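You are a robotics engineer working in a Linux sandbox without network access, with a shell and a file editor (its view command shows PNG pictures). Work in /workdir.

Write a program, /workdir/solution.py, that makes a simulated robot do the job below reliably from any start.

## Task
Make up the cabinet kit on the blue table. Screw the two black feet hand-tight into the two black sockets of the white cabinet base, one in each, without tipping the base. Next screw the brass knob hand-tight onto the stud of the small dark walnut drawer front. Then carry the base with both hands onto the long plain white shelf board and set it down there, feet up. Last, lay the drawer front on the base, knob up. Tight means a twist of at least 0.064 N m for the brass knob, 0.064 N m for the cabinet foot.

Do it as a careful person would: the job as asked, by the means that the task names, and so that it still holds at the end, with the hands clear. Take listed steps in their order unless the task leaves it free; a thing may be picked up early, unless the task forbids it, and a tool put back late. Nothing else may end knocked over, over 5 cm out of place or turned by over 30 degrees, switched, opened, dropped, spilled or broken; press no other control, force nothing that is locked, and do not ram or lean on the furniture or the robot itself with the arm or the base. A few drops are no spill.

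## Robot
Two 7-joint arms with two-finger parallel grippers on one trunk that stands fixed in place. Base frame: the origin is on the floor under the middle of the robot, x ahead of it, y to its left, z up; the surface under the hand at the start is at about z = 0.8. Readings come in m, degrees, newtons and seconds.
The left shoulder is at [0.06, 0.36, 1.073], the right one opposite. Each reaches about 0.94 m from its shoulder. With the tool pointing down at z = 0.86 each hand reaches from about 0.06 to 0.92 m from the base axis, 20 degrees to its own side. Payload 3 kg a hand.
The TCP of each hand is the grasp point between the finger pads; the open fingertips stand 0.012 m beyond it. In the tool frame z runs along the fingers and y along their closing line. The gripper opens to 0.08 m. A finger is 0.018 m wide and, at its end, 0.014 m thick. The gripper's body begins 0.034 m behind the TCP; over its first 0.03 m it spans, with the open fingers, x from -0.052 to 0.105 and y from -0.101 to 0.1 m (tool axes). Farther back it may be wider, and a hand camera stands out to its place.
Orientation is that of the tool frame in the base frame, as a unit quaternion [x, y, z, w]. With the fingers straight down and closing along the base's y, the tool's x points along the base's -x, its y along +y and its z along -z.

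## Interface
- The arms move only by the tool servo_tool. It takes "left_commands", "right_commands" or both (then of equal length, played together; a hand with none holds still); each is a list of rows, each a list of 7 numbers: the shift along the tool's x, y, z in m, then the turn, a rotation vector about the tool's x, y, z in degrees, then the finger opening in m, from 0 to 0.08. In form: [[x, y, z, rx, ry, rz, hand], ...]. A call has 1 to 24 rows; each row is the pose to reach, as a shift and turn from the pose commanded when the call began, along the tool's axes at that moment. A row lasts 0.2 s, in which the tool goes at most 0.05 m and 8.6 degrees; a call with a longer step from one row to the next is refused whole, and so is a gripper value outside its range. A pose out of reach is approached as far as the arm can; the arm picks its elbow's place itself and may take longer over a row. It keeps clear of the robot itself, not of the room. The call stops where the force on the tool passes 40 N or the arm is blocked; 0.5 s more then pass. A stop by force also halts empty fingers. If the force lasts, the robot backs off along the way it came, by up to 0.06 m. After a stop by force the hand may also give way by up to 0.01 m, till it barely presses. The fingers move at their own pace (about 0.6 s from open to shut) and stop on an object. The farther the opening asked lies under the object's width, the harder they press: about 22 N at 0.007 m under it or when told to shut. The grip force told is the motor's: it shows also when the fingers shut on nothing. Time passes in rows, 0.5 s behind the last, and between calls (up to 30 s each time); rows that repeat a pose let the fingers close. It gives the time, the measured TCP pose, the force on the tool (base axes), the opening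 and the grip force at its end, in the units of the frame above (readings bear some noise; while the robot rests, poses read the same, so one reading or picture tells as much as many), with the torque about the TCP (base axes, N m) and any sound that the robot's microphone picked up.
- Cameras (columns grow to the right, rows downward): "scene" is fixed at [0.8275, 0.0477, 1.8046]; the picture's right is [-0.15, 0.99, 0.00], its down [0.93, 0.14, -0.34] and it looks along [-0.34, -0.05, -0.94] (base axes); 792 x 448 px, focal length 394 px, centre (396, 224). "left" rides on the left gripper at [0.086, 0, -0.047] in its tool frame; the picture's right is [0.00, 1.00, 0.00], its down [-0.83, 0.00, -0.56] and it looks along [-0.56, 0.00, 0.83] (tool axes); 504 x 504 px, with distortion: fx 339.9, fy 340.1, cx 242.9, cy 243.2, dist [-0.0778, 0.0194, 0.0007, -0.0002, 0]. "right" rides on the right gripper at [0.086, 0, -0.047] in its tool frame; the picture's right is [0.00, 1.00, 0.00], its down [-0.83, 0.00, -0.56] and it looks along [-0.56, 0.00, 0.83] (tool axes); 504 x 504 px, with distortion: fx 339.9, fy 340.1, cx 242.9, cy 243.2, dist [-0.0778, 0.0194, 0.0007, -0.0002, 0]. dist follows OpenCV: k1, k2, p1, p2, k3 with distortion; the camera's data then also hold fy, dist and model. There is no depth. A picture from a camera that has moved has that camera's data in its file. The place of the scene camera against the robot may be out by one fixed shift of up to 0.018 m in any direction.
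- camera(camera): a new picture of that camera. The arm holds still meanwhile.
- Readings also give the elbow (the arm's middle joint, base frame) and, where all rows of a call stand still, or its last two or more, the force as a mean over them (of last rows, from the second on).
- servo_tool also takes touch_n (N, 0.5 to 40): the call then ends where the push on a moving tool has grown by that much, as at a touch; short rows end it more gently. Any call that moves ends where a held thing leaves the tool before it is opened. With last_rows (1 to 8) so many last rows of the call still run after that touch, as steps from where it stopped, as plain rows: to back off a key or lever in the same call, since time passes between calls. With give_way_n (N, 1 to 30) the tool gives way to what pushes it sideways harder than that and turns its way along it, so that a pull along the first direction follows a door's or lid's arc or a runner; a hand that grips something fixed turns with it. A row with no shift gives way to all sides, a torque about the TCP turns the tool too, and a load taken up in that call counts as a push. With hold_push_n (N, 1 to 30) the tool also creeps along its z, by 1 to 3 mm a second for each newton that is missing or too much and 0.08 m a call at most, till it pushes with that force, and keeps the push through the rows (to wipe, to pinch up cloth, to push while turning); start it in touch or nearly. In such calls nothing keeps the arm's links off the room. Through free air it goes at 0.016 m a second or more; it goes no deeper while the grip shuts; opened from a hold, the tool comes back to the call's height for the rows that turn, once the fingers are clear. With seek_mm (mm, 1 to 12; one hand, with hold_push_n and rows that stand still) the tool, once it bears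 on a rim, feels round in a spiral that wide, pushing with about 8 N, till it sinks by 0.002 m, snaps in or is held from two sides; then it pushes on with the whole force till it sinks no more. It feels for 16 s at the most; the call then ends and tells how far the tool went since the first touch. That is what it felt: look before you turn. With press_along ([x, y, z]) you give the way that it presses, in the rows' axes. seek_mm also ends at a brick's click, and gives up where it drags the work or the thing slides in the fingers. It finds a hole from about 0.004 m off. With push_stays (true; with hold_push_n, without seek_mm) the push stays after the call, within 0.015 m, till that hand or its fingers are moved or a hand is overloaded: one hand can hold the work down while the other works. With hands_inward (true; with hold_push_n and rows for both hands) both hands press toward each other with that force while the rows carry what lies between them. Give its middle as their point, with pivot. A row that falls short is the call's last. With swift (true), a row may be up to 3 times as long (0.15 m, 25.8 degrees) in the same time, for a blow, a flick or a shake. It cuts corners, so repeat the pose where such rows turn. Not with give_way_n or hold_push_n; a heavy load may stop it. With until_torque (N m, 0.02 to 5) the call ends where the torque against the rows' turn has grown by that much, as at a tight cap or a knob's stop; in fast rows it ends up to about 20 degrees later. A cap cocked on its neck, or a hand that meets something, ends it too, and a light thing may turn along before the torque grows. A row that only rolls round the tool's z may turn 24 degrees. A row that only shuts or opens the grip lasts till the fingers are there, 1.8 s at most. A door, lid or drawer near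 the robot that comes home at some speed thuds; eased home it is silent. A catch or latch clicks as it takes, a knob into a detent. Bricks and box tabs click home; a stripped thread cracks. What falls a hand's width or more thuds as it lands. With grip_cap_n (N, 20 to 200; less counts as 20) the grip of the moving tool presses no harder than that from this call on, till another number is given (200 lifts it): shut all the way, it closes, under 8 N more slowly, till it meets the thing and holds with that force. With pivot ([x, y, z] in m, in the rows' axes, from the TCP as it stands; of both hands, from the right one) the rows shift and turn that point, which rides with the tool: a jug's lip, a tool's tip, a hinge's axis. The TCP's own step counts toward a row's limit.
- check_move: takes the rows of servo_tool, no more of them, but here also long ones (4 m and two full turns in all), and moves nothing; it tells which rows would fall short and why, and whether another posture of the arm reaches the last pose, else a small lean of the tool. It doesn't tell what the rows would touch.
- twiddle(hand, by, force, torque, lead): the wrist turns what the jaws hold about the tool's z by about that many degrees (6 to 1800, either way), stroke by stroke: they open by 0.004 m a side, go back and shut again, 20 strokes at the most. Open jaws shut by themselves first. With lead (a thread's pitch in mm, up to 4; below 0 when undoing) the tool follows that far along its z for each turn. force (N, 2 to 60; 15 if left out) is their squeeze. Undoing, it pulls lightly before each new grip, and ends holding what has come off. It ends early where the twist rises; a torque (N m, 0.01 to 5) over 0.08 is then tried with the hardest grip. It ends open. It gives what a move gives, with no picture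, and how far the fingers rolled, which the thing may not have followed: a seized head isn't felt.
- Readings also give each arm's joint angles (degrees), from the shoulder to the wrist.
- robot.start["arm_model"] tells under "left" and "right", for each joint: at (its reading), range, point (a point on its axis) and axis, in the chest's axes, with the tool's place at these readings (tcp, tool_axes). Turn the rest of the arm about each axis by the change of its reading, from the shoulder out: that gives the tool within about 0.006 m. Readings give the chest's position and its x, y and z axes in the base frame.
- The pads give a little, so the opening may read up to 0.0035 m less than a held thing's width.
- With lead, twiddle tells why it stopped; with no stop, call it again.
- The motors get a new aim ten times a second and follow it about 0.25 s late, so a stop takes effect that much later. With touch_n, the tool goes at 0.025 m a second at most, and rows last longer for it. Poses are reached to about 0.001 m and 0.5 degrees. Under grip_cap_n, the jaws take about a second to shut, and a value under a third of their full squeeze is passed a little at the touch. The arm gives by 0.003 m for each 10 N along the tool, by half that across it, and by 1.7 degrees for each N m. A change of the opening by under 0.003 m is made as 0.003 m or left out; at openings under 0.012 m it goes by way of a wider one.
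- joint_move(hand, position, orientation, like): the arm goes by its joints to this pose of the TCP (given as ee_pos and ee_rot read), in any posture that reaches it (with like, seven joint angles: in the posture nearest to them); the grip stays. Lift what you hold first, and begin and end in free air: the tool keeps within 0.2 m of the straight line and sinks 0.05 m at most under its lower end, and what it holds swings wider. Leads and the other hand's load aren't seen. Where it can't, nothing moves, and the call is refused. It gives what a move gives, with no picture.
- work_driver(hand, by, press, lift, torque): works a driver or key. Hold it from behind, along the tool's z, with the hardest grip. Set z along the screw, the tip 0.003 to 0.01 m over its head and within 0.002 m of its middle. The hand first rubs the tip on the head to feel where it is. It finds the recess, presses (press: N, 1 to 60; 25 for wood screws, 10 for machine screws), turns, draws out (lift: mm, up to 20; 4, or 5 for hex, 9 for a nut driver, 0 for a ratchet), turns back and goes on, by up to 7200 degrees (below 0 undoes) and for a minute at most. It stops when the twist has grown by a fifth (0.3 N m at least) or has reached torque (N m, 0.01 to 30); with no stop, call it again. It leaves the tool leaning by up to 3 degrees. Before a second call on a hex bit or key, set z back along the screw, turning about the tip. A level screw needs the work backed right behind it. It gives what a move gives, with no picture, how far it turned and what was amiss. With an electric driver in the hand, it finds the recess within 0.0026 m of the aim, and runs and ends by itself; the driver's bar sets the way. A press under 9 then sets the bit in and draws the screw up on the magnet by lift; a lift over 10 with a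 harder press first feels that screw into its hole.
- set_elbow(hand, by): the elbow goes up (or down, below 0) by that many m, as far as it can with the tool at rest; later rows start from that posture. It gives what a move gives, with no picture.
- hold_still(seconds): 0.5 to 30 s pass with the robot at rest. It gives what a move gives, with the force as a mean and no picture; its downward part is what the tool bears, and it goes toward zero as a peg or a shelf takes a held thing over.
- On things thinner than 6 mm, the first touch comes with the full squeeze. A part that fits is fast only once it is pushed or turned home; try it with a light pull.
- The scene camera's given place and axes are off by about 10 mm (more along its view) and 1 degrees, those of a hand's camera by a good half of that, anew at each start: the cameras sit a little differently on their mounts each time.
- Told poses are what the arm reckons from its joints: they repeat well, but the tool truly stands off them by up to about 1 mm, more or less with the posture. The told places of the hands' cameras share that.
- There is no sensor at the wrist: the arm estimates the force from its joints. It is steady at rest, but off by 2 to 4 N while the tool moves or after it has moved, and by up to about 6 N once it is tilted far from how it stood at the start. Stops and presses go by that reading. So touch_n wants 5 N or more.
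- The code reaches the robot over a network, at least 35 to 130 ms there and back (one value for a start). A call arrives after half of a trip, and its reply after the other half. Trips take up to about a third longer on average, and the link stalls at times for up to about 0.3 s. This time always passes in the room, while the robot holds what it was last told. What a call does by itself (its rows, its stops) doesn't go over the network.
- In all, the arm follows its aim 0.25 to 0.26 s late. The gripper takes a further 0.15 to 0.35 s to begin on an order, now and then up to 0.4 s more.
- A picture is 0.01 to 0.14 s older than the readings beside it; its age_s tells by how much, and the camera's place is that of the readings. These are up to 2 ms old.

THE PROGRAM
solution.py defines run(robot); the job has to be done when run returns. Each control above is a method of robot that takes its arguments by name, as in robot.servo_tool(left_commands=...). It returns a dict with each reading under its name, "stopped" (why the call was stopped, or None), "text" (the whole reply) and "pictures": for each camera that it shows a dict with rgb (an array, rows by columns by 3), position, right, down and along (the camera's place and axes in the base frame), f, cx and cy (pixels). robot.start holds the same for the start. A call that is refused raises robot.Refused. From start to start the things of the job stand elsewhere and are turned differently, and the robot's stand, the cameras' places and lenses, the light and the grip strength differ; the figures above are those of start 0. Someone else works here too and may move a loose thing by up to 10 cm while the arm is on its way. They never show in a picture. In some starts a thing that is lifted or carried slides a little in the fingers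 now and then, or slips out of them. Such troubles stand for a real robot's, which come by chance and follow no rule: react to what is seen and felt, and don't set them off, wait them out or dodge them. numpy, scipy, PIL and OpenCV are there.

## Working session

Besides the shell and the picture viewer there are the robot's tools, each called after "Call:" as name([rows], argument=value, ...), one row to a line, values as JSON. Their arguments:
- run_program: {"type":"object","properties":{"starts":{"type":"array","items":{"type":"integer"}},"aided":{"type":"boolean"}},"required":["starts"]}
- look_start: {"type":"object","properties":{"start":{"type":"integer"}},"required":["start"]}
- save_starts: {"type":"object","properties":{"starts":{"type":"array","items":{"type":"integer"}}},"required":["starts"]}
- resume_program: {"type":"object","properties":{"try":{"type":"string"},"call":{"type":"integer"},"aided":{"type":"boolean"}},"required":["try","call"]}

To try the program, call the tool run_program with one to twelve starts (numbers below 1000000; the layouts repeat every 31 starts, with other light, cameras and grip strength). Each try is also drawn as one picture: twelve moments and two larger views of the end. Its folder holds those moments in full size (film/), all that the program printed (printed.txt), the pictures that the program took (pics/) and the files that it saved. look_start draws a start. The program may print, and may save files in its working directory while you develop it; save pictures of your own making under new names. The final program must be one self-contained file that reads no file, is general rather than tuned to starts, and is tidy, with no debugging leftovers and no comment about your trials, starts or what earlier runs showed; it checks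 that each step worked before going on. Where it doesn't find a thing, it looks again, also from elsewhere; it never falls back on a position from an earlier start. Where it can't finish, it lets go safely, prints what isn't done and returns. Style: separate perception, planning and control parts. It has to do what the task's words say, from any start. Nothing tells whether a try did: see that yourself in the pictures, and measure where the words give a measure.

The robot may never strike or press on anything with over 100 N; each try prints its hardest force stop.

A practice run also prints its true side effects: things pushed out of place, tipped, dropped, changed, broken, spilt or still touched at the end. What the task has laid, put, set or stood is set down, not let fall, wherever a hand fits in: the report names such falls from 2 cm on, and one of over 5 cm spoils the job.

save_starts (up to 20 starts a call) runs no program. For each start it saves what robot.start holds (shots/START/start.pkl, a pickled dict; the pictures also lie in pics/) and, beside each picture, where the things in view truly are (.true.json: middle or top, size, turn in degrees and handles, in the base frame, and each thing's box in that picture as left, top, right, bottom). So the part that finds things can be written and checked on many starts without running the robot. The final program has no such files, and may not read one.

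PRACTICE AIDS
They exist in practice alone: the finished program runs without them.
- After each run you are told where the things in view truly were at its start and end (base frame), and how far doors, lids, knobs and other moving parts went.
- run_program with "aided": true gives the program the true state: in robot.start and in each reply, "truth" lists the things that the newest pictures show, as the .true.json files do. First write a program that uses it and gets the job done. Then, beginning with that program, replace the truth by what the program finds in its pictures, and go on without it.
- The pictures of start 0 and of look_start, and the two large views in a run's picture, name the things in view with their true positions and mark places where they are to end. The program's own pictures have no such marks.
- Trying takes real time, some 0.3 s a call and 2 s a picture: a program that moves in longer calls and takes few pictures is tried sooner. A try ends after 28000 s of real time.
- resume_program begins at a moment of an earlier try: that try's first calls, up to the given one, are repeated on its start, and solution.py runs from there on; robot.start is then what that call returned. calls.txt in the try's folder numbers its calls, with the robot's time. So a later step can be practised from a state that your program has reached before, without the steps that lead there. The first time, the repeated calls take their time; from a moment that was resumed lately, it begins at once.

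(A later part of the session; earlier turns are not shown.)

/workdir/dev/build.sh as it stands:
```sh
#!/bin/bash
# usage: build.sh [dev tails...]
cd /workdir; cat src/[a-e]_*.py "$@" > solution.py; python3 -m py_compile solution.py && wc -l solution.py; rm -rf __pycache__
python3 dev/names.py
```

```bash
cd /workdir && dev/build.sh && sed -n 1,296p src/b_perception.py
```

```text
2005 solution.py
undefined set() unused {'__matmul__', '__init__', '__post_init__'} long []

# =============================================================================
# Perception
# =============================================================================

# How far a fit may stray from its guess: x, y, z in m, then turns about them in degrees.
FIXED = (1e-6, 1e-6, 1e-6, 1e-4, 1e-4, 1e-4)
TURNING = (1e-6, 1e-6, 1e-6, 0.3, 0.3, 0.3)
STANDING = (0.05, 0.05, 1e-5, 1e-3, 1e-3, 1e-3)
UPRIGHT = (0.05, 0.05, 0.02, 1e-3, 1e-3, 1e-3)
FLAT = (0.05, 0.05, 1e-5, 1e-3, 1e-3, 20)
LEVEL = (0.05, 0.05, 0.001, 1e-3, 1e-3, 20)
SWINGING = (0.05, 0.05, 1e-5, 30, 30, 1e-3)
FREE = (0.05, 0.05, 0.02, 30, 30, 30)

COARSE = (24, 16, 12, 8, 5, 3, 2.5, 2.5)      # edge search ranges of a fit's rounds, px
FINE = (10, 6, 4, 2.5, 2.5, 2.5)

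CELL = 0.004                                   # of the maps of the table
MAP_X, MAP_Y = np.arange(0.10, 1.08, CELL), np.arange(-0.62, 0.62, CELL)
MAP_XY = np.stack(np.meshgrid(MAP_X, MAP_Y, indexing="ij"), axis=-1)
CLUTTER_HEIGHT = 0.055                         # taken for all that is neither table nor kit


def map_index(points):
    points = np.asarray(points)
    return tuple(np.clip(np.rint((points[..., k] - axis[0]) / CELL).astype(int), 0, len(axis) - 1)
                 for k, axis in enumerate((MAP_X, MAP_Y)))


def fill(image, points, value):
    """Paint the convex hull of (column, row) points."""
    fine = np.rint(np.clip(points, -1e4, 1e4) * 16).astype(np.int32, order="C")
    cv2.fillConvexPoly(image, cv2.convexHull(fine), value, shift=4)


def fill_map(image, points, value):
    fill(image, (points[:, 1::-1] - [MAP_Y[0], MAP_X[0]]) / CELL, value)


def grown(image, radius):
    size = 2 * round(radius) + 1
    return cv2.dilate(image, cv2.getStructuringElement(cv2.MORPH_ELLIPSE, (size, size)))


def opened(image, size):
    return cv2.morphologyEx(image.astype(np.uint8), cv2.MORPH_OPEN, np.ones((size, size), np.uint8))


def sample(image, pixels):
    return ndimage.map_coordinates(image, [pixels[..., 1], pixels[..., 0]], order=1)


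class Camera:
    """What has been learnt of a hand camera: its colour cast, and how it is off its told place."""

    TABLE_HUE = np.array([0.87, 1.0, 1.15])
    WHITE = 180.0

    def __init__(self):
        self.gains = None
        self.mount = Pose(np.zeros(3))      # in the tool frame
        self.placed = self.aimed = False    # whether the mount's shift and its turn are known

    def balance(self, rgb):
        """The first picture sets the gains: its bluish part is table, its bright part shelf."""
        if self.gains is None:
            pixels = cv2.blur(rgb, (7, 7))[::3, ::3].reshape(-1, 3)
            pixels = pixels[pixels[:, 1] > 60]
            warmth = np.log((pixels[:, 0] + 1) / (pixels[:, 2] + 1))
            table = np.median(pixels[np.abs(warmth - np.percentile(warmth, 15)) < 0.08], axis=0)
            level = self.WHITE / np.percentile(pixels[:, 1], 93)
            self.gains = (level * self.TABLE_HUE * table[1] / table).astype(np.float32)
        return rgb * self.gains


class View:
    """A hand camera's picture, undistorted and sorted into the colours of the kit."""

    def __init__(self, picture, camera, tool, opening):
        self.camera, self.tool = camera, tool
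        axes = np.array([picture["right"], picture["down"], picture["along"]]).T
        told = Pose(np.array(picture["position"]), Rotation.from_matrix(axes).as_matrix())
        self.told = tool.inverse() @ told
        self.f, self.centre = picture["f"], np.array([picture["cx"], picture["cy"]])
        pinhole = np.array([[self.f, 0, picture["cx"]], [0, self.f, picture["cy"]], [0, 0, 1]])
        lens = pinhole.copy()
        lens[1, 1] = picture.get("fy", self.f)
        rgb = cv2.undistort(np.asarray(picture["rgb"], np.float32), lens,
                            np.array(picture.get("dist", np.zeros(5)), float), None, pinhole)
        self.rgb = camera.balance(rgb)
        self.frame = np.pad(np.ones_like(rgb[3:-3, 3:-3, 0]), 3)
        self.clear = self.frame.copy()
        self._sort_colours()
        if not camera.placed:
            place_camera(self, opening)
        self._hide_fingers(opening)

    @property
    def pose(self):
        return self.tool @ self.camera.mount @ self.told

    def _sort_colours(self):
        """masks tell where each colour is; contrasts fall sharply at that colour's outline."""
        red, green, blue = cv2.split(cv2.GaussianBlur(self.rgb, (0, 0), 0.8) + 6)
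        warmth, yellow = np.log(red / blue), np.log(green / np.sqrt(red * blue))
        brass = (warmth > 0.3) & (yellow > 0.07)
        table = (warmth < -0.14) & (green > 42) & (np.abs(yellow) < 0.08)
        walnut = (warmth > 0.1) & (yellow < 0.05) & (green < 140) & (red > 1.08 * green)
        grey = ~(brass | table | walnut) & (warmth < 0.25)
        groove = cv2.morphologyEx(np.log(blue), cv2.MORPH_BLACKHAT, np.ones((7, 7), np.uint8))
        masks = dict(brass=brass, table=table, walnut=walnut, groove=grown(groove, 1) > 0.12,
                     black=grey & (green < 115), white=grey & (green > 100))
        self.masks = {name: mask.astype(np.float32) for name, mask in masks.items()}
        self.contrasts = dict(white=red, black=-70 * np.log(blue + 4), brass=2 * (green - blue),
                              walnut=2 * (red - blue) - 0.3 * blue)

    def _hide_fingers(self, opening):
        margin = 0.001 if self.camera.placed else 0.01
        sections = [(0.012, -0.001, 0.014), (-0.005, -0.001, 0.016), (-0.04, 0.006, 0.03)]
        for side, stretch in product((-1, 1), (sections[:2], sections[1:])):
            corners = [(x * (0.009 + margin), side * (opening / 2 + y), z + margin)
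                       for z, inner, outer in stretch
                       for y in (inner - margin, outer + margin) for x in (-1, 1)]
            fill(self.clear, self.project(self.tool.apply(corners)), 0)
        body = list(product((-0.02, 0.02), (-0.1, 0.1), (-0.033 + margin, -0.06)))
        fill(self.clear, self.project(self.tool.apply(body)), 0)

    def silhouette(self, shape, pose):
        image = np.zeros(self.clear.shape, np.uint8)
        for piece in shape:
            fill(image, self.project(pose.apply(piece.vertices)), 1)
        return image

    def without(self, things):
        """This view with the places of some (shape, pose) pairs left out."""
        view = copy(self)
        for shape, pose in things:
            view.clear = view.clear * (1 - grown(self.silhouette(shape, pose), 4))
        return view

    def without_colour(self, colour):
        view = copy(self)
        view.clear = self.clear * (1 - grown(opened(self.masks[colour], 7), 5))
        return view

    def with_fingers(self):
        view = copy(self)
        view.clear = self.frame
        return view

    def project(self, points):
        local = self.pose.inverse().apply(points)
        return self.centre + self.f * local[..., :2] / np.maximum(local[..., 2:], 1e-4)

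    def on_level(self, pixel, z):
        """The point at height z that a pixel shows."""
        pose = self.pose
        ray = pose.R @ np.append((np.asarray(pixel) - self.centre) / self.f, 1)
        return pose.p + ray * (z - pose.p[2]) / ray[2]

    def pixels_per_metre(self, point):
        return self.f / max(self.pose.inverse().apply(point)[2], 1e-3)


def outline(view, shape, pose):
    """Yield for each piece its colour, its visible outline points and their normals in the picture."""
    eye = pose.inverse().apply(view.pose.p)
    for piece in shape:
        rays = piece.points - eye
        chosen = np.flatnonzero(np.sum(rays * piece.face_a, 1) * np.sum(rays * piece.face_b, 1) < 0)
        for other in shape:
            if other is not piece and len(chosen):
                until = np.inf if other.colour == piece.colour else 0.999
                chosen = chosen[~other.crossed_by(eye, rays[chosen], until)]
        outward = np.cross(piece.tangents[chosen], rays[chosen])
        outward *= np.sign(np.sum(outward * (piece.face_a + piece.face_b)[chosen], 1))[:, None]
        normals = (outward @ pose.R.T @ view.pose.R)[:, :2]
        normals /= np.linalg.norm(normals, axis=1, keepdims=True) + 1e-12
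        points = pose.apply(piece.points[chosen])
        seen = sample(view.clear, view.project(points)) > 0.99
        if seen.any():
            yield piece.colour, points[seen], normals[seen]


def edge_offsets(view, colour, points, normals, span):
    """How many px outward of each outline point the colour's edge lies; NaN where there is none."""
    steps = np.arange(-span - 2, span + 2.01, 0.5)
    pixels = view.project(points)[:, None] + steps[:, None] * normals[:, None]
    contrast, mask = sample(view.contrasts[colour], pixels), sample(view.masks[colour], pixels)
    fall = contrast[:, 2:-4] - contrast[:, 4:-2]
    before, here, after = fall[:, :-2], fall[:, 1:-1], fall[:, 2:]
    steps = steps[4:-4]
    merit = (here * (here >= before) * (here > after) * mask[:, :-8] * (1 - 0.7 * mask[:, 8:])
             * sample(view.clear, pixels[:, 8:]) * (1 - 0.5 * np.abs(steps) / span))
    best = np.arange(len(points)), merit.argmax(axis=1)
    bend = np.maximum(2 * here[best] - before[best] - after[best], 1e-6)
    offsets = steps[best[1]] + 0.25 * (after[best] - before[best]) / bend
    return np.where(merit[best] > 2.5, offsets, np.nan)


def edge_equations(views, shape, pose, span):
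    """The edge offsets of all views, and how they change with the pose and with the camera's mount."""
    offsets, slopes = [np.zeros(0)], [np.zeros((0, 12))]
    for view in views:
        camera = view.pose
        for colour, points, normals in outline(view, shape, pose):
            local = camera.inverse().apply(points)
            depth = local[:, 2:]
            inward = -np.sum(normals * local[:, :2], 1, keepdims=True) / depth
            by_local = view.f / depth * np.hstack([normals, inward])
            by_world = by_local @ camera.R.T
            offsets.append(edge_offsets(view, colour, points, normals, span))
            by_turn, by_swing = (np.radians(np.cross(points - centre, by_world))
                                 for centre in (pose.p, view.tool.p))
            slopes.append(np.hstack([by_world, by_turn,
                                     -by_world @ view.tool.R, -by_swing @ view.tool.R]))
    return np.concatenate(offsets), np.vstack(slopes)


def difference(pose, origin):
    return np.concatenate([pose.p - origin.p, turn_vector(pose.R @ origin.R.T)])


def stepped(pose, step):
    return Pose(pose.p + step[:3], turn(step[3:]) @ pose.R)


def fit(views, shape, guess, play, spans=COARSE, mount_play=()):
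    """Move a shape till its outline lies on the pictures' edges; with mount_play, the camera too.

    Returns the pose and the share of the outline that the pictures bear out.
    """
    pose, camera = guess, views[0].camera
    mount_guess, play = camera.mount, np.array(play + mount_play)
    for span in spans:
        offsets, slopes = edge_equations(views, shape, pose, span)
        found = np.isfinite(offsets)
        if found.sum() < 10:
            return pose, 0.0
        offsets, slopes = offsets[found], slopes[found, :len(play)] * play
        strayed = np.append(difference(pose, guess), difference(camera.mount, mount_guess))[:len(play)]
        step = np.zeros(len(play))
        for scale in (span, span / 2, span / 4, span / 4):
            weighted = slopes.T / (1 + ((offsets - slopes @ step) / scale) ** 2)
            step = np.linalg.solve(weighted @ slopes + np.eye(len(play)),
                                   weighted @ offsets - strayed / play)
        step *= play
        pose = stepped(pose, step[:6])
        if mount_play:
            camera.mount = stepped(camera.mount, step[6:])
    offsets, _ = edge_equations(views, shape, pose, spans[-1])
    return pose, float(np.sum(np.abs(offsets) < 0.7 * spans[-1]) / max(len(offsets), 20))


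def place_camera(view, opening):
    """Find the shift of a camera's mount from where its picture shows the finger pads."""
    pads, camera = pad_shape(opening), view.camera
    _, points, normals = zip(*outline(view, pads, view.tool))
    points, normals = np.vstack(points)[::3], np.vstack(normals)[::3]
    shifts = np.mgrid[-0.025:0.025:0.0012, -0.018:0.018:0.0012, -0.03:0.03:0.0012].reshape(3, -1).T
    pixels = view.project(points - (shifts @ view.tool.R.T)[:, None])
    darkness = cv2.GaussianBlur(view.contrasts["black"], (0, 0), 2)
    fall = sample(darkness, pixels - 4 * normals) - sample(darkness, pixels + 4 * normals)
    merit = np.clip(fall, -40, 40) * sample(view.masks["black"], pixels - 4 * normals)
    camera.mount = Pose(shifts[merit.sum(axis=1).argmax()])
    _, score = fit([view], pads, view.tool, FIXED, FINE, (0.01, 0.01, 0.01, 0.3, 0.02, 0.3))
    camera.placed = score > 0.55
    if not camera.placed:
        camera.mount = Pose(np.zeros(3))


def aim_cameras(views):
    """Find the turn of each camera's mount from how the bare base looks from different sides."""
    for camera in {view.camera for view in views if view.camera.placed and not view.camera.aimed}:
        mount = camera.mount
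        own = [view for view in views if view.camera is camera]
        guess = next(match_board(views, BASE.bare, TABLE_Z))
        camera.aimed = fit(own, BASE.bare, guess, FLAT, COARSE, TURNING)[1] > 0.6
        if not camera.aimed:
            camera.mount = mount


def best_fit(views, shape, guesses, play):
    return max((fit(views, shape, guess, play) for guess in guesses), key=lambda found: found[1])


def find_again(views, name, shape, guesses, play=LEVEL):
    """The exact pose of a thing that should be near one of the guesses; unless FREE, at their height."""
    pose, score = best_fit(views, shape, guesses, play)
    if score < 0.4 or (play is not FREE and abs(pose.p[2] - guesses[0].p[2]) > 0.008):
        raise Setback(f"the {name} is not where it was")
    return pose if play is FREE else pose.at(guesses[0].p[2])


@dataclass
```

```bash
cd /workdir && sed -n 392,622p src/b_perception.py
```

```text
def find_board(views, scene, board):
    """A board on the table or on the boards found before it, level or not; None if it isn't seen.

    Where both ways round look alike, it is taken to lie the way that it last did.
    """
    lower, shape, last = BOARDS[:BOARDS.index(board)], scene.shape(board), scene.poses.get(board)
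    landmarks = shape if board is BASE else board.bare
    if board is not FRONT:
        views = [view.without_colour("walnut") for view in views]
    guesses = list(match_board(views, landmarks, TABLE_Z))
    z = float(scene.support(guesses[0].p, lower))
    if z > TABLE_Z:
        guesses = list(match_board(views, landmarks, z))
    pose, score = best_fit(views, shape, [level_pose(guess.p, scene.support(guess.p, lower), guess.yaw)
                                          for guess in guesses + [last] if guess], FLAT)
    if last:
        other = fit(views, shape, pose.turned(UP * 180, pose.p), FLAT)
        pose, score = max((pose, score), other, key=lambda found: found[1] + 0.08 * (
            abs(wrap(found[0].yaw - last.yaw)) < 90))
    if scene.support(board.rim(pose), lower).max() > TABLE_Z or score < 0.7:
        askew, askew_score = fit(views, shape, pose, FREE)
        if askew_score > score + 0.1 and (askew.tilt > 2.5 or abs(askew.p[2] - pose.p[2]) > 0.007):
            pose, score = askew, askew_score
    return pose if score > 0.58 else None


def resting_poses(part, tilt, z):
    """Yield a part's poses with this tilt in all directions, and its lowest point at height z."""
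    for way in range(0, 360, 15) if 0 < tilt < 180 else [0]:
        rotation = turn(tilt * direction(way))
        yield Pose(UP * (z - (vertices_of(part.shape) @ rotation[2]).min()), rotation)


def overlap(silhouette, region, clear):
    return np.sum(silhouette * region * clear) / max(np.sum(np.maximum(silhouette, region) * clear), 1)


def likeness(views, part, pose):
    """How well the part's colour fills its silhouette and no more; one view in three may be blocked."""
    shares = []
    for view in views:
        silhouette, size = view.silhouette(part.shape, pose), part.width * view.pixels_per_metre(pose.p)
        if np.sum(silhouette * view.clear) > 0.25 * size ** 2:
            around = grown(silhouette, 0.25 * size)
            blurred = grown(silhouette, 1) * grown(1 - silhouette, 1)
            shares.append(overlap(silhouette, view.masks[part.colour] * around, view.clear * (1 - blurred)))
    shares = sorted(shares)[len(shares) // 3:]
    return sum(shares) / (len(shares) + 0.2)


def part_blobs(view, scene, part, waist):
    """Yield the patches of a picture that have the part's colour and size, with their centres and height.

    With a waist, patches are cut apart where they are narrower. Without, they even join up across
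    the places that are left out of the view, and have one centre with these and one without.
    """
    scale = view.pixels_per_metre(view.on_level(view.centre, TABLE_Z + part.width / 2))
    shown = opened(view.masks[part.colour] * view.clear, 5)
    mask = shown if waist else opened(view.masks[part.colour] * view.frame, 5)
    _, labels = cv2.connectedComponents(1 - grown(1 - mask, scale * waist / 2))
    for label in np.unique(labels * shown)[1:]:
        whole = grown(np.uint8(labels == label), scale * waist / 2)
        blob = whole * shown
        centres = [ndimage.center_of_mass(patch)[::-1] for patch in (blob, whole)]
        point = view.on_level(centres[0], TABLE_Z + part.width / 2)
        size = np.sqrt(blob.sum()) / view.pixels_per_metre(point)
        on_map = MAP_X[0] < point[0] < MAP_X[-1] and MAP_Y[0] < point[1] < MAP_Y[-1]
        if on_map and not scene.is_foreign(point) and 0.55 < size / part.width < 2.0:
            yield blob, set(centres), float(scene.support(point))


def guess_part(view, part, tilt, blob, centres, z):
    """The pose with this tilt that best explains a patch."""
    poses = []
    for pose, centre in product(resting_poses(part, tilt, z), centres):
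        middle = pose.apply(UP * 0.75 * part.head)
        poses.append(pose.shifted(view.on_level(centre, middle[2]) - middle))
    return max(poses, key=lambda pose: overlap(view.silhouette(part.shape, pose), blob, view.clear))


def gap_under(scene, part, pose):
    points = pose.apply(vertices_of(part.shape))
    contact = points[points[:, 2] < points[:, 2].min() + 0.001].mean(axis=0)
    return contact[2] - float(scene.support(contact))


def part_candidates(views, scene, part, waists, tilts):
    """Yield (merit, pose) for every pose at rest that explains a patch; one upright may be on a seat."""
    for view, waist in product(views, waists):
        for blob, tilt in product(part_blobs(view, scene, part, waist * part.width), tilts):
            guess = guess_part(view, part, tilt, *blob)
            pose, score = fit(views, part.shape, guess, UPRIGHT if guess.on_end else FREE, COARSE[1:])
            lowest, gap = -0.007 if pose.tilt < 45 else -0.015, gap_under(scene, part, pose)
            if lowest < gap < 0.022 and not scene.is_foreign(part.head_of(pose)):
                propped = gap > 0.007 or not (pose.on_end or abs(pose.tilt - part.lying_tilt) < 18)
                merit = 0.7 * likeness(views, part, pose) + 0.3 * score
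                yield merit - 0.05 * propped - 0.02 * (pose.tilt > 1), pose


def find_part(views, scene, part):
    """The plainest loose part of a kind, or None.

    One that isn't seen upright at once may lean on an edge, or touch something of its own colour.
    """
    usual = (0, 180, part.lying_tilt)
    for waists, tilts in (([0], usual), ([0, 0.7], (*usual, 45, 110, 155))):
        merit, pose = max(part_candidates(views, scene, part, waists, tilts),
                          key=lambda candidate: candidate[0], default=(0, None))
        if merit > 0.82 and pose.tilt < 1:
            break
    return pose if merit > 0.64 else None


def find_parts(views, scene, part, count):
    views, found = [view.without(scene.fittings()) for view in views], []
    while len(found) < count and (pose := find_part(views, scene, part)):
        found.append(settled(scene, part, pose))
        views = [view.without([(part.shape, pose)]) for view in views]
    return found


def settled(scene, part, pose):
    """A part's pose, put exactly on end or on its side where the pictures can't tell it from that."""
    head = part.head_of(pose)
    if pose.tilt < 12:
        pose = Pose(pose.p)
    elif pose.tilt > 180 - part.vagueness:
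        pose = Pose(head + UP * part.head, turn((180, 0, 0)))
    elif 0 < pose.tilt - part.lying_tilt < part.vagueness:
        pose = pose.turned(lean_of(pose.axis) * (part.lying_tilt / pose.tilt - 1), head)
    gap = gap_under(scene, part, pose)
    return pose.shifted(-UP * max(gap, -0.008)) if gap < 0.007 * pose.on_end else pose


def find_clutter(views, scene):
    """The cells that no view shows as bare table, and that are no part of the kit."""
    kit = grown((Scene(scene.poses, scene.fitted, scene.loose).relief() > TABLE_Z + 0.001)
                .astype(np.uint8), 3)
    votes, _ = colour_map(views, "table", TABLE_Z)
    _, seen = colour_map([view.without(scene.things()) for view in views], "table", TABLE_Z)
    shaded = (seen < 0.5) & (grown(kit, 0.05 / CELL) > 0)
    return opened((votes < 0.5) & (kit == 0) & ~shaded, 4)


def find_joint(views, scene):
    """Each cell's distance from the straight groove in which two table tops meet."""
    votes, seen = colour_map(views, "groove", TABLE_Z)
    groove = (votes > 0.4 * seen) & (grown(scene.relief(), 4) < TABLE_Z + 0.001)
    lines = cv2.HoughLines(groove.astype(np.uint8), 1, np.radians(0.5), round(0.2 / CELL))
    if lines is None:
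        return scene.from_joint
    (offset, angle), (rows, columns) = lines.reshape(-1, 2)[0], np.indices(groove.shape)
    return CELL * np.abs(columns * np.cos(angle) + rows * np.sin(angle) - offset)


def read_scene(views, scene):
    """Bring the scene up to date from views of the whole table; returns what wasn't found."""
    if not scene.fitted[BASE]:
        aim_cameras(views)
    for board in BOARDS:
        pose = find_board(views, scene, board)
        if pose is None:
            return [board]
        scene.poses[board] = pose
    missing = []
    for board in (BASE, FRONT):
        count = len(scene.free_seats(board))
        scene.loose[board.part] = find_parts(views, scene, board.part, count)
        if len(scene.loose[board.part]) < count:
            missing.append(board.part)
    scene.clutter = find_clutter(views, scene)
    scene.from_joint = find_joint(views, scene)
    if not missing:
        scene.past_clutter.append(scene.clutter)
    return missing


def find_stud(view, front):
    """The root of the stud, from its bright end; failing that, the middle of the drawer front."""
    tip = front.apply(STUD + UP * STUD_LENGTH)
    scale, expected = view.pixels_per_metre(tip), view.project(tip)
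    rows, columns = np.indices(view.clear.shape)
    near = np.hypot(columns - expected[0], rows - expected[1]) < 0.004 * scale
    near &= view.clear > 0
    shine = cv2.GaussianBlur(view.rgb[..., 2], (0, 0), 1)[near]
    if len(shine) == 0 or shine.max() < np.median(shine) + 25:
        return front.apply(STUD)
    weights = np.maximum(shine - (shine.max() + np.median(shine)) / 2, 0)
    pixel = [np.average(axis[near], weights=weights) for axis in (columns, rows)]
    return view.on_level(pixel, tip[2]) - UP * STUD_LENGTH


def turned_with(scene, board, seat, least, most):
    """Guesses for a board that has turned clockwise about a seat, by an angle in this range."""
    return [scene.poses[board].turned(-UP * angle, scene.seat(board, seat).p)
            for angle in np.arange(least, most + 1, 3.5)]


def find_seat(view, scene, board, seat):
    """The exact place of a seat, from close by."""
    pose = scene.poses[board] = find_again([view], board.name, scene.shape(board), [scene.poses[board]])
    if board is FRONT:
        return find_stud(view, pose)
    return find_again([view], "socket", SOCKET_SHAPES[seat], [pose], STANDING).apply(SOCKETS[seat])


def find_fallen(view, scene, part, pose):
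    """The exact pose of a part that has fallen over, from close by."""
    seen, score = fit([view.without(scene.fittings())], part.shape, pose, LEVEL, COARSE[:5])
    if score < 0.4:
        raise Setback(f"the {part.name} is not where it lay")
    return seen.at(pose.p[2])


def find_held(view, part, assumed):
    """A part's pose in the tool frame; it may have slid between the pads, or swung about them."""
    if part.colour != "black":
        view = view.with_fingers()
    guesses = [view.tool @ assumed.turned((0, swing, 0), np.zeros(3)).shifted(UP * slide)
               for slide, swing in product((0, 0.006, 0.012), (0, -12, 12, -25, 25))]
    pose = find_again([view], part.name, part.shape_in_hand, guesses, FREE)
    if abs(pose.p[2] - guesses[0].p[2]) < 0.003:
        pose, _ = fit([view], part.shape_in_hand, pose.at(guesses[0].p[2]), SWINGING, FINE)
    return view.tool.inverse() @ pose


def find_hanging(view, shape, assumed):
    """The drawer front's pose in the tool frame, while it hangs by its knob."""
    guesses = [view.tool @ assumed.turned((0, swing, 0), np.zeros(3)).shifted((aside, 0, slide))
               for aside, slide, swing in product((0, -0.009, 0.009), (0, 0.008), (0, -15, 15))]
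    return view.tool.inverse() @ find_again([view], FRONT.name, shape, guesses, FREE)
```

Call:
run_program(starts=[93000,93041,93074,93110,93144,93178,93212,93246,93250,93284,93329,93368])

```text
start 93000: the program ran to its end; ended at 465 s after 266 calls; force stops 0; side effects: none; picture: runs/063_start93000/film.png
truly, at the start (base frame, m): upturned cabinet base middle [0.7, 0.0, 0.815], turned -180.0 degrees; walnut drawer front middle [0.811, 0.272, 0.809], turned 175.0 degrees; white cabinet shelf middle [0.345, -0.072, 0.808], turned -89.0 degrees; cabinet foot middle [0.63, -0.2, 0.839], turned 90.0 degrees; cabinet foot middle [0.78, -0.2, 0.839], turned 90.0 degrees; brass knob middle [0.65, 0.2, 0.814], turned 90.0 degrees; meter power button middle [0.62, 0.415, 0.836], slid to -0.0 (shut 0.0, open 0.003); moisture meter middle [0.591, 0.415, 0.814], turned 90.0 degrees; nail batten middle [0.34, 0.42, 0.819], turned 92.0 degrees
truly, at the end (base frame, m): upturned cabinet base middle [0.345, -0.071, 0.831], turned 92.0 degrees; walnut drawer front middle [0.344, -0.07, 0.843], turned -179.0 degrees; white cabinet shelf middle [0.345, -0.072, 0.808], turned -89.0 degrees; meter power button middle [0.62, 0.415, 0.836], slid to -0.0 (shut 0.0, open 0.003); moisture meter middle [0.591, 0.415, 0.814], turned 90.0 degrees; nail batten middle [0.34, 0.42, 0.819], turned 92.0 degrees; cordless driver middle [0.53, 0.587, 0.83], turned 90.0 degrees; fence lock lever middle [0.513, -0.715, 0.852], turned to -0.0 degrees (shut 0.0, open 70.0); cabinet foot middle [0.347, -0.161, 0.885], turned -78.0 degrees; table fence middle [0.535, -0.711, 0.82], slid to 0.0 (shut 0.0, open 0.42)
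truly, parts that move: meter power button slides from 0 (shut) to 3 (open) mm: -0 at the start, -0 to -0 on the way, -0 at the end; first nail slides from 0 (shut) to 20 (open) mm: 0 at the start, 0 to 0 on the way, 0 at the end; third castor fork turns from 0 (shut) to 360 (open) degrees: 0 at the start, 0 to 0 on the way, 0 at the end; third castor wheel turns from 0 (shut) to 360 (open) degrees: -0 at the start, -0 to -0 on the way, -0 at the end; second castor fork turns from 0 (shut) to 360 (open) degrees: 0 at the start, 0 to 0 on the way, 0 at the end; second castor wheel turns from 0 (shut) to 360 (open) degrees: -0 at the start, -0 to -0 on the way, -0 at the end; table fence slides from 0 (shut) to 420 (open) mm: 0 at the start, 0 to 0 on the way, 0 at the end; fence lock lever turns from 0 (shut) to 70 (open) degrees: -0 at the start, -0 to -0 on the way, -0 at the end
Next: screw in a foot of the base.
The foot is tight: the base turns along.
Next: screw in a foot of the base.
The foot is tight: the base turns along.
Next: screw in a foot of the base.
The foot is tight: the base turns along.
Next: screw in a knob of the drawer front.
Next: screw in a knob of the drawer front.
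The knob is tight: the drawer front turns along.
Next: carry the base onto the shelf.
Next: lay the drawer front on the base.
The job is done.

start 93041: the program ran to its end; ended at 433 s after 246 calls; force stops 0; side effects: none; picture: runs/063_start93041/film.png
truly, at the start (base frame, m): upturned cabinet base middle [0.7, -0.05, 0.815], turned -180.0 degrees; walnut drawer front middle [0.767, 0.258, 0.809], turned 10.0 degrees; white cabinet shelf middle [0.35, -0.05, 0.808], turned 90.0 degrees; cabinet foot middle [0.63, -0.25, 0.839], turned 90.0 degrees; brass knob middle [0.65, 0.15, 0.814], turned 90.0 degrees; meter power button middle [0.62, 0.365, 0.836], slid to -0.0 (shut 0.0, open 0.003); moisture meter middle [0.591, 0.365, 0.814], turned 90.0 degrees; cabinet foot middle [0.78, -0.25, 0.839], turned 90.0 degrees; nail batten middle [0.34, 0.37, 0.819], turned 92.0 degrees
truly, at the end (base frame, m): upturned cabinet base middle [0.351, -0.059, 0.831], turned 90.0 degrees; walnut drawer front middle [0.352, -0.059, 0.843], turned 0.0 degrees; white cabinet shelf middle [0.35, -0.05, 0.808], turned 90.0 degrees; meter power button middle [0.62, 0.365, 0.836], slid to -0.0 (shut 0.0, open 0.003); cordless driver middle [0.53, 0.537, 0.83], turned 90.0 degrees; moisture meter middle [0.591, 0.365, 0.814], turned 90.0 degrees; nail batten middle [0.34, 0.37, 0.819], turned 92.0 degrees; cordless driver battery middle [0.638, 0.52, 0.83], turned 90.0 degrees; cabinet foot middle [0.352, -0.149, 0.885], turned -90.0 degrees; table fence middle [0.535, -0.761, 0.82], slid to 0.0 (shut 0.0, open 0.42); cabinet foot middle [0.351, 0.031, 0.885], turned -162.0 degrees
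truly, parts that move: meter power button slides from 0 (shut) to 3 (open) mm: -0 at the start, -0 to -0 on the way, -0 at the end; first nail slides from 0 (shut) to 20 (open) mm: 0 at the start, 0 to 0 on the way, 0 at the end; third castor fork turns from 0 (shut) to 360 (open) degrees: 0 at the start, 0 to 0 on the way, 0 at the end; third castor wheel turns from 0 (shut) to 360 (open) degrees: -0 at the start, -0 to -0 on the way, -0 at the end; second castor fork turns from 0 (shut) to 360 (open) degrees: 0 at the start, 0 to 0 on the way, 0 at the end; second castor wheel turns from 0 (shut) to 360 (open) degrees: -0 at the start, -0 to -0 on the way, -0 at the end; table fence slides from 0 (shut) to 420 (open) mm: 0 at the start, 0 to 0 on the way, 0 at the end
Next: screw in a foot of the base.
The foot is tight: the base turns along.
Next: screw in a foot of the base.
The foot is tight: the base turns along.
Next: screw in a foot of the base.
The foot is tight: the base turns along.
Next: screw in a knob of the drawer front.
The knob is tight: the drawer front turns along.
Next: carry the base onto the shelf.
Next: lay the drawer front on the base.
The job is done.

start 93074: the program ran to its end; ended at 530 s after 292 calls; force stops 0; side effects: none; picture: runs/063_start93074/film.png
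truly, at the start (base frame, m): upturned cabinet base middle [0.739, -0.025, 0.815], turned 19.0 degrees; walnut drawer front middle [0.827, 0.215, 0.809], turned -174.0 degrees; white cabinet shelf middle [0.4, -0.05, 0.808], turned 90.0 degrees; cabinet foot middle [0.68, -0.25, 0.839], turned 90.0 degrees; meter power button middle [0.67, 0.365, 0.836], slid to -0.0 (shut 0.0, open 0.003); brass knob middle [0.7, 0.15, 0.814], turned 90.0 degrees; moisture meter middle [0.641, 0.365, 0.814], turned 90.0 degrees; cabinet foot middle [0.83, -0.25, 0.839], turned 90.0 degrees; nail batten middle [0.39, 0.37, 0.819], turned 92.0 degrees; cordless driver middle [0.58, 0.537, 0.83], turned 90.0 degrees; cordless driver battery middle [0.688, 0.52, 0.83], turned 90.0 degrees
truly, at the end (base frame, m): upturned cabinet base middle [0.4, -0.05, 0.831], turned -89.0 degrees; walnut drawer front middle [0.399, -0.051, 0.843], turned -179.0 degrees; white cabinet shelf middle [0.4, -0.05, 0.808], turned 90.0 degrees; driver direction slider middle [0.561, 0.516, 0.853], slid to 0.01 (shut 0.0, open 0.02); nail batten middle [0.39, 0.37, 0.819], turned 92.0 degrees; cordless driver middle [0.58, 0.537, 0.83], turned 90.0 degrees; meter power button middle [0.67, 0.365, 0.836], slid to -0.0 (shut 0.0, open 0.003); driver trigger middle [0.57, 0.555, 0.83], slid to -0.0 (shut 0.0, open 0.008); moisture meter middle [0.641, 0.365, 0.814], turned 90.0 degrees; rubber mallet middle [0.305, 0.56, 0.829], turned -90.0 degrees; cordless driver battery middle [0.688, 0.52, 0.83], turned 90.0 degrees; driver chuck middle [0.525, 0.628, 0.83], turned to -0.0 degrees (shut 0.0, open 360.0); cabinet foot middle [0.401, -0.14, 0.885], turned -79.0 degrees; fence lock lever middle [0.563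, -0.765, 0.852], turned to -0.0 degrees (shut 0.0, open 70.0); cabinet foot middle [0.399, 0.04, 0.885], turned 179.0 degrees; table fence middle [0.585, -0.761, 0.82], slid to 0.0 (shut 0.0, open 0.42)
truly, parts that move: meter power button slides from 0 (shut) to 3 (open) mm: -0 at the start, -0 to -0 on the way, -0 at the end; first nail slides from 0 (shut) to 20 (open) mm: 0 at the start, 0 to 0 on the way, 0 at the end; second nail slides from 0 (shut) to 20 (open) mm: 0 at the start, 0 to 0 on the way, 0 at the end; driver chuck turns from 0 (shut) to 360 (open) degrees: -0 at the start, -0 to -0 on the way, -0 at the end; third castor fork turns from 0 (shut) to 360 (open) degrees: 0 at the start, 0 to 0 on the way, 0 at the end; third castor wheel turns from 0 (shut) to 360 (open) degrees: -0 at the start, -0 to -0 on the way, -0 at the end; second castor fork turns from 0 (shut) to 360 (open) degrees: 0 at the start, 0 to 0 on the way, 0 at the end; second castor wheel turns from 0 (shut) to 360 (open) degrees: -0 at the start, -0 to -0 on the way, -0 at the end
Next: screw in a foot of the base.
The foot is tight: the base turns along.
Next: screw in a foot of the base.
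The foot is tight: the base turns along.
Next: screw in a foot of the base.
The foot is tight: the base turns along.
Next: screw in a knob of the drawer front.
Setback: the drawer front is not where it was
Next: screw in a knob of the drawer front.
Next: screw in a knob of the drawer front.
Setback: stopped in row 4 (left hand): the held thing left the tool; the commanded pose is now the measured one
Next: screw in a knob of the drawer front.
The knob is tight: the drawer front turns along.
Next: carry the base onto the shelf.
Next: lay the drawer front on the base.
The job is done.

start 93110: the program ran to its end; ended at 416 s after 234 calls; force stops 0; side effects: none; picture: runs/063_start93110/film.png
truly, at the start (base frame, m): upturned cabinet base middle [0.7, -0.1, 0.815], turned -180.0 degrees; walnut drawer front middle [0.731, 0.182, 0.809], turned 87.0 degrees; white cabinet shelf middle [0.35, -0.1, 0.808], turned 90.0 degrees; cabinet foot middle [0.63, -0.3, 0.839], turned 90.0 degrees; cabinet foot middle [0.78, -0.3, 0.839], turned 90.0 degrees; brass knob middle [0.65, 0.1, 0.814], turned 90.0 degrees; meter power button middle [0.62, 0.315, 0.836], slid to -0.0 (shut 0.0, open 0.003); moisture meter middle [0.591, 0.315, 0.814], turned 90.0 degrees; nail batten middle [0.34, 0.32, 0.819], turned 92.0 degrees; cordless driver middle [0.53, 0.487, 0.83], turned 90.0 degrees; cordless driver battery middle [0.638, 0.47, 0.83], turned 90.0 degrees
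truly, at the end (base frame, m): upturned cabinet base middle [0.351, -0.1, 0.831], turned 91.0 degrees; walnut drawer front middle [0.351, -0.1, 0.843], turned 0.0 degrees; white cabinet shelf middle [0.35, -0.1, 0.808], turned 90.0 degrees; driver direction slider middle [0.511, 0.466, 0.853], slid to 0.01 (shut 0.0, open 0.02); cordless driver middle [0.53, 0.487, 0.83], turned 90.0 degrees; meter power button middle [0.62, 0.315, 0.836], slid to -0.0 (shut 0.0, open 0.003); cordless driver battery middle [0.638, 0.47, 0.83], turned 90.0 degrees; moisture meter middle [0.591, 0.315, 0.814], turned 90.0 degrees; nail batten middle [0.34, 0.32, 0.819], turned 92.0 degrees; cabinet foot middle [0.352, -0.19, 0.885], turned -79.0 degrees; brass knob middle [0.351, -0.1, 0.866], turned -158.0 degrees; hammer middle [0.38, 0.62, 0.816], turned 90.0 degrees
truly, parts that move: meter power button slides from 0 (shut) to 3 (open) mm: -0 at the start, -0 to -0 on the way, -0 at the end; first nail slides from 0 (shut) to 20 (open) mm: 0 at the start, 0 to 0 on the way, 0 at the end; second nail slides from 0 (shut) to 20 (open) mm: 0 at the start, 0 to 0 on the way, 0 at the end; driver direction slider slides from 0 (shut) to 20 (open) mm: 10 at the start, 10 to 10 on the way, 10 at the end; driver trigger slides from 0 (shut) to 8 (open) mm: -0 at the start, -0 to -0 on the way, -0 at the end; third castor fork turns from 0 (shut) to 360 (open) degrees: 0 at the start, 0 to 0 on the way, 0 at the end; third castor wheel turns from 0 (shut) to 360 (open) degrees: -0 at the start, -0 to -0 on the way, -0 at the end; second castor fork turns from 0 (shut) to 360 (open) degrees: 0 at the start, 0 to 0 on the way, 0 at the end
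Next: screw in a foot of the base.
The foot is tight: the arm feels 0.7 N m.
Next: screw in a foot of the base.
The foot is tight: the base turns along.
Next: screw in a foot of the base.
The foot is tight: the arm feels 0.8 N m.
Next: screw in a knob of the drawer front.
The knob is tight: the drawer front turns along.
Next: carry the base onto the shelf.
Next: lay the drawer front on the base.
The job is done.

start 93144: the program ran to its end; ended at 466 s after 257 calls; force stops 0; side effects: none; picture: runs/063_start93144/film.png
truly, at the start (base frame, m): upturned cabinet base middle [0.75, -0.05, 0.815], turned -180.0 degrees; walnut drawer front middle [0.812, 0.198, 0.809], turned -65.0 degrees; white cabinet shelf middle [0.4, -0.05, 0.808], turned 90.0 degrees; cabinet foot middle [0.68, -0.25, 0.839], turned 90.0 degrees; brass knob middle [0.7, 0.15, 0.814], turned 90.0 degrees; meter power button middle [0.67, 0.365, 0.836], slid to -0.0 (shut 0.0, open 0.003); moisture meter middle [0.641, 0.365, 0.814], turned 90.0 degrees; cabinet foot middle [0.83, -0.25, 0.839], turned 90.0 degrees; nail batten middle [0.39, 0.37, 0.819], turned 92.0 degrees; driver direction slider middle [0.561, 0.516, 0.853], slid to 0.01 (shut 0.0, open 0.02); cordless driver battery middle [0.688, 0.52, 0.83], turned 90.0 degrees; cordless driver middle [0.58, 0.537, 0.83], turned 90.0 degrees; driver trigger middle [0.57, 0.555, 0.83], slid to -0.0 (shut 0.0, open 0.008)
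truly, at the end (base frame, m): upturned cabinet base middle [0.401, -0.049, 0.831], turned 90.0 degrees; walnut drawer front middle [0.401, -0.048, 0.843], turned -179.0 degrees; white cabinet shelf middle [0.4, -0.05, 0.808], turned 90.0 degrees; driver direction slider middle [0.561, 0.516, 0.853], slid to 0.01 (shut 0.0, open 0.02); nail batten middle [0.39, 0.37, 0.819], turned 92.0 degrees; cordless driver middle [0.58, 0.537, 0.83], turned 90.0 degrees; meter power button middle [0.67, 0.365, 0.836], slid to -0.0 (shut 0.0, open 0.003); driver trigger middle [0.57, 0.555, 0.83], slid to -0.0 (shut 0.0, open 0.008); moisture meter middle [0.641, 0.365, 0.814], turned 90.0 degrees; rubber mallet middle [0.305, 0.56, 0.829], turned -90.0 degrees; cordless driver battery middle [0.688, 0.52, 0.83], turned 90.0 degrees; driver chuck middle [0.525, 0.628, 0.83], turned to -0.0 degrees (shut 0.0, open 360.0); cabinet foot middle [0.402, -0.139, 0.885], turned -73.0 degrees; fence lock lever middle [0.563, -0.765, 0.852], turned to -0.0 degrees (shut 0.0, open 70.0); cabinet foot middle [0.4, 0.041, 0.885], turned -163.0 degrees; table fence middle [0.585, -0.761, 0.82], slid to 0.0 (shut 0.0, open 0.42)
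truly, parts that move: meter power button slides from 0 (shut) to 3 (open) mm: -0 at the start, -0 to -0 on the way, -0 at the end; driver direction slider slides from 0 (shut) to 20 (open) mm: 10 at the start, 10 to 10 on the way, 10 at the end; driver trigger slides from 0 (shut) to 8 (open) mm: -0 at the start, -0 to -0 on the way, -0 at the end; first nail slides from 0 (shut) to 20 (open) mm: 0 at the start, 0 to 0 on the way, 0 at the end; second nail slides from 0 (shut) to 20 (open) mm: 0 at the start, 0 to 0 on the way, 0 at the end; driver chuck turns from 0 (shut) to 360 (open) degrees: -0 at the start, -0 to -0 on the way, -0 at the end; third castor fork turns from 0 (shut) to 360 (open) degrees: 0 at the start, 0 to 0 on the way, 0 at the end; third castor wheel turns from 0 (shut) to 360 (open) degrees: -0 at the start, -0 to -0 on the way, -0 at the end
Next: screw in a foot of the base.
The foot is tight: the base turns along.
Next: screw in a foot of the base.
The foot is tight: the base turns along.
Next: screw in a foot of the base.
The foot is tight: the base turns along.
Next: screw in a knob of the drawer front.
Next: screw in a knob of the drawer front.
The knob is tight: the drawer front turns along.
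Next: carry the base onto the shelf.
Next: lay the drawer front on the base.
The job is done.

start 93178: the program ran to its end; ended at 463 s after 260 calls; force stops 0; side effects: none; picture: runs/063_start93178/film.png
truly, at the start (base frame, m): upturned cabinet base middle [0.75, -0.05, 0.815], turned -180.0 degrees; walnut drawer front middle [0.817, 0.233, 0.809], turned 172.0 degrees; white cabinet shelf middle [0.4, -0.05, 0.808], turned 90.0 degrees; first nail middle [0.392, 0.31, 0.854], slid to 0.0 (shut 0.0, open 0.02); cabinet foot middle [0.68, -0.25, 0.839], turned 90.0 degrees; nail batten middle [0.39, 0.37, 0.819], turned 92.0 degrees; brass knob middle [0.7, 0.15, 0.814], turned 90.0 degrees; meter power button middle [0.67, 0.365, 0.836], slid to -0.0 (shut 0.0, open 0.003); moisture meter middle [0.641, 0.365, 0.814], turned 90.0 degrees; cabinet foot middle [0.83, -0.25, 0.839], turned 90.0 degrees; driver direction slider middle [0.561, 0.516, 0.853], slid to 0.01 (shut 0.0, open 0.02); rubber mallet middle [0.305, 0.56, 0.829], turned -90.0 degrees; cordless driver middle [0.58, 0.537, 0.83], turned 90.0 degrees
truly, at the end (base frame, m): upturned cabinet base middle [0.4, -0.05, 0.831], turned 91.0 degrees; walnut drawer front middle [0.399, -0.051, 0.843], turned -179.0 degrees; white cabinet shelf middle [0.4, -0.05, 0.808], turned 90.0 degrees; driver direction slider middle [0.561, 0.516, 0.853], slid to 0.01 (shut 0.0, open 0.02); first nail middle [0.392, 0.31, 0.854], slid to 0.0 (shut 0.0, open 0.02); nail batten middle [0.39, 0.37, 0.819], turned 92.0 degrees; cordless driver middle [0.58, 0.537, 0.83], turned 90.0 degrees; meter power button middle [0.67, 0.365, 0.836], slid to -0.0 (shut 0.0, open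 0.003); driver trigger middle [0.57, 0.555, 0.83], slid to -0.0 (shut 0.0, open 0.008); moisture meter middle [0.641, 0.365, 0.814], turned 90.0 degrees; rubber mallet middle [0.305, 0.56, 0.829], turned -90.0 degrees; cordless driver battery middle [0.688, 0.52, 0.83], turned 90.0 degrees; cabinet foot middle [0.401, -0.14, 0.885], turned -75.0 degrees; cabinet foot middle [0.398, 0.04, 0.885], turned -161.0 degrees; table fence middle [0.585, -0.761, 0.82], slid to 0.0 (shut 0.0, open 0.42)
truly, parts that move: first nail slides from 0 (shut) to 20 (open) mm: 0 at the start, 0 to 0 on the way, 0 at the end; meter power button slides from 0 (shut) to 3 (open) mm: -0 at the start, -0 to -0 on the way, -0 at the end; driver direction slider slides from 0 (shut) to 20 (open) mm: 10 at the start, 10 to 10 on the way, 10 at the end; second nail slides from 0 (shut) to 20 (open) mm: 0 at the start, 0 to 0 on the way, 0 at the end; driver trigger slides from 0 (shut) to 8 (open) mm: -0 at the start, -0 to -0 on the way, -0 at the end; third castor fork turns from 0 (shut) to 360 (open) degrees: 0 at the start, 0 to 0 on the way, 0 at the end; third castor wheel turns from 0 (shut) to 360 (open) degrees: -0 at the start, -0 to -0 on the way, -0 at the end; second castor fork turns from 0 (shut) to 360 (open) degrees: 0 at the start, 0 to 0 on the way, 0 at the end
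Next: screw in a foot of the base.
The foot is tight: the base turns along.
Next: screw in a foot of the base.
The foot is tight: the base turns along.
Next: screw in a foot of the base.
The foot is tight: the base turns along.
Next: screw in a knob of the drawer front.
Next: screw in a knob of the drawer front.
The knob is tight: the drawer front turns along.
Next: carry the base onto the shelf.
Next: lay the drawer front on the base.
The job is done.

start 93212: the program ran to its end; ended at 467 s after 262 calls; force stops 0; side effects: none; picture: runs/063_start93212/film.png
truly, at the start (base frame, m): upturned cabinet base middle [0.75, 0.0, 0.815], turned 180.0 degrees; walnut drawer front middle [0.86, 0.262, 0.809], turned 122.0 degrees; white cabinet shelf middle [0.4, 0.0, 0.808], turned 90.0 degrees; brass knob middle [0.7, 0.2, 0.814], turned 90.0 degrees; nail batten middle [0.39, 0.42, 0.819], turned 92.0 degrees; cabinet foot middle [0.68, -0.2, 0.839], turned 90.0 degrees; meter power button middle [0.67, 0.415, 0.836], slid to -0.0 (shut 0.0, open 0.003); moisture meter middle [0.641, 0.415, 0.814], turned 90.0 degrees; rubber mallet middle [0.305, 0.61, 0.829], turned -90.0 degrees; cordless driver middle [0.58, 0.587, 0.83], turned 90.0 degrees; cabinet foot middle [0.83, -0.2, 0.839], turned 90.0 degrees
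truly, at the end (base frame, m): upturned cabinet base middle [0.401, -0.019, 0.831], turned 90.0 degrees; walnut drawer front middle [0.404, -0.018, 0.843], turned 0.0 degrees; white cabinet shelf middle [0.4, 0.0, 0.808], turned 90.0 degrees; first nail middle [0.392, 0.36, 0.854], slid to 0.0 (shut 0.0, open 0.02); nail batten middle [0.39, 0.42, 0.819], turned 92.0 degrees; meter power button middle [0.67, 0.415, 0.836], slid to -0.0 (shut 0.0, open 0.003); moisture meter middle [0.641, 0.415, 0.814], turned 90.0 degrees; cordless driver middle [0.58, 0.587, 0.83], turned 90.0 degrees; cordless driver battery middle [0.688, 0.57, 0.83], turned 90.0 degrees; fence lock lever middle [0.562, -0.715, 0.852], turned to -0.0 degrees (shut 0.0, open 70.0); table fence middle [0.585, -0.711, 0.82], slid to 0.0 (shut 0.0, open 0.42); cabinet foot middle [0.402, -0.109, 0.885], turned -78.0 degrees; cabinet foot middle [0.401, 0.071, 0.885], turned -163.0 degrees
truly, parts that move: meter power button slides from 0 (shut) to 3 (open) mm: -0 at the start, -0 to -0 on the way, -0 at the end; first nail slides from 0 (shut) to 20 (open) mm: 0 at the start, 0 to 0 on the way, 0 at the end; driver trigger slides from 0 (shut) to 8 (open) mm: -0 at the start, -0 to -0 on the way, -0 at the end; driver chuck turns from 0 (shut) to 360 (open) degrees: -0 at the start, -0 to -0 on the way, -0 at the end; third castor fork turns from 0 (shut) to 360 (open) degrees: 0 at the start, 0 to 0 on the way, 0 at the end; third castor wheel turns from 0 (shut) to 360 (open) degrees: -0 at the start, -0 to -0 on the way, -0 at the end; second castor fork turns from 0 (shut) to 360 (open) degrees: 0 at the start, 0 to 0 on the way, 0 at the end; fence lock lever turns from 0 (shut) to 70 (open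) degrees: -0 at the start, -0 to -0 on the way, -0 at the end
Next: screw in a foot of the base.
The foot is tight: the base turns along.
Next: screw in a foot of the base.
The foot is tight: the base turns along.
Next: screw in a foot of the base.
The foot is tight: the base turns along.
Next: screw in a knob of the drawer front.
Next: screw in a knob of the drawer front.
The knob is tight: the drawer front turns along.
Next: carry the base onto the shelf.
Next: lay the drawer front on the base.
The job is done.

start 93246: the program ran to its end; ended at 441 s after 243 calls; force stops 0; side effects: none; picture: runs/063_start93246/film.png
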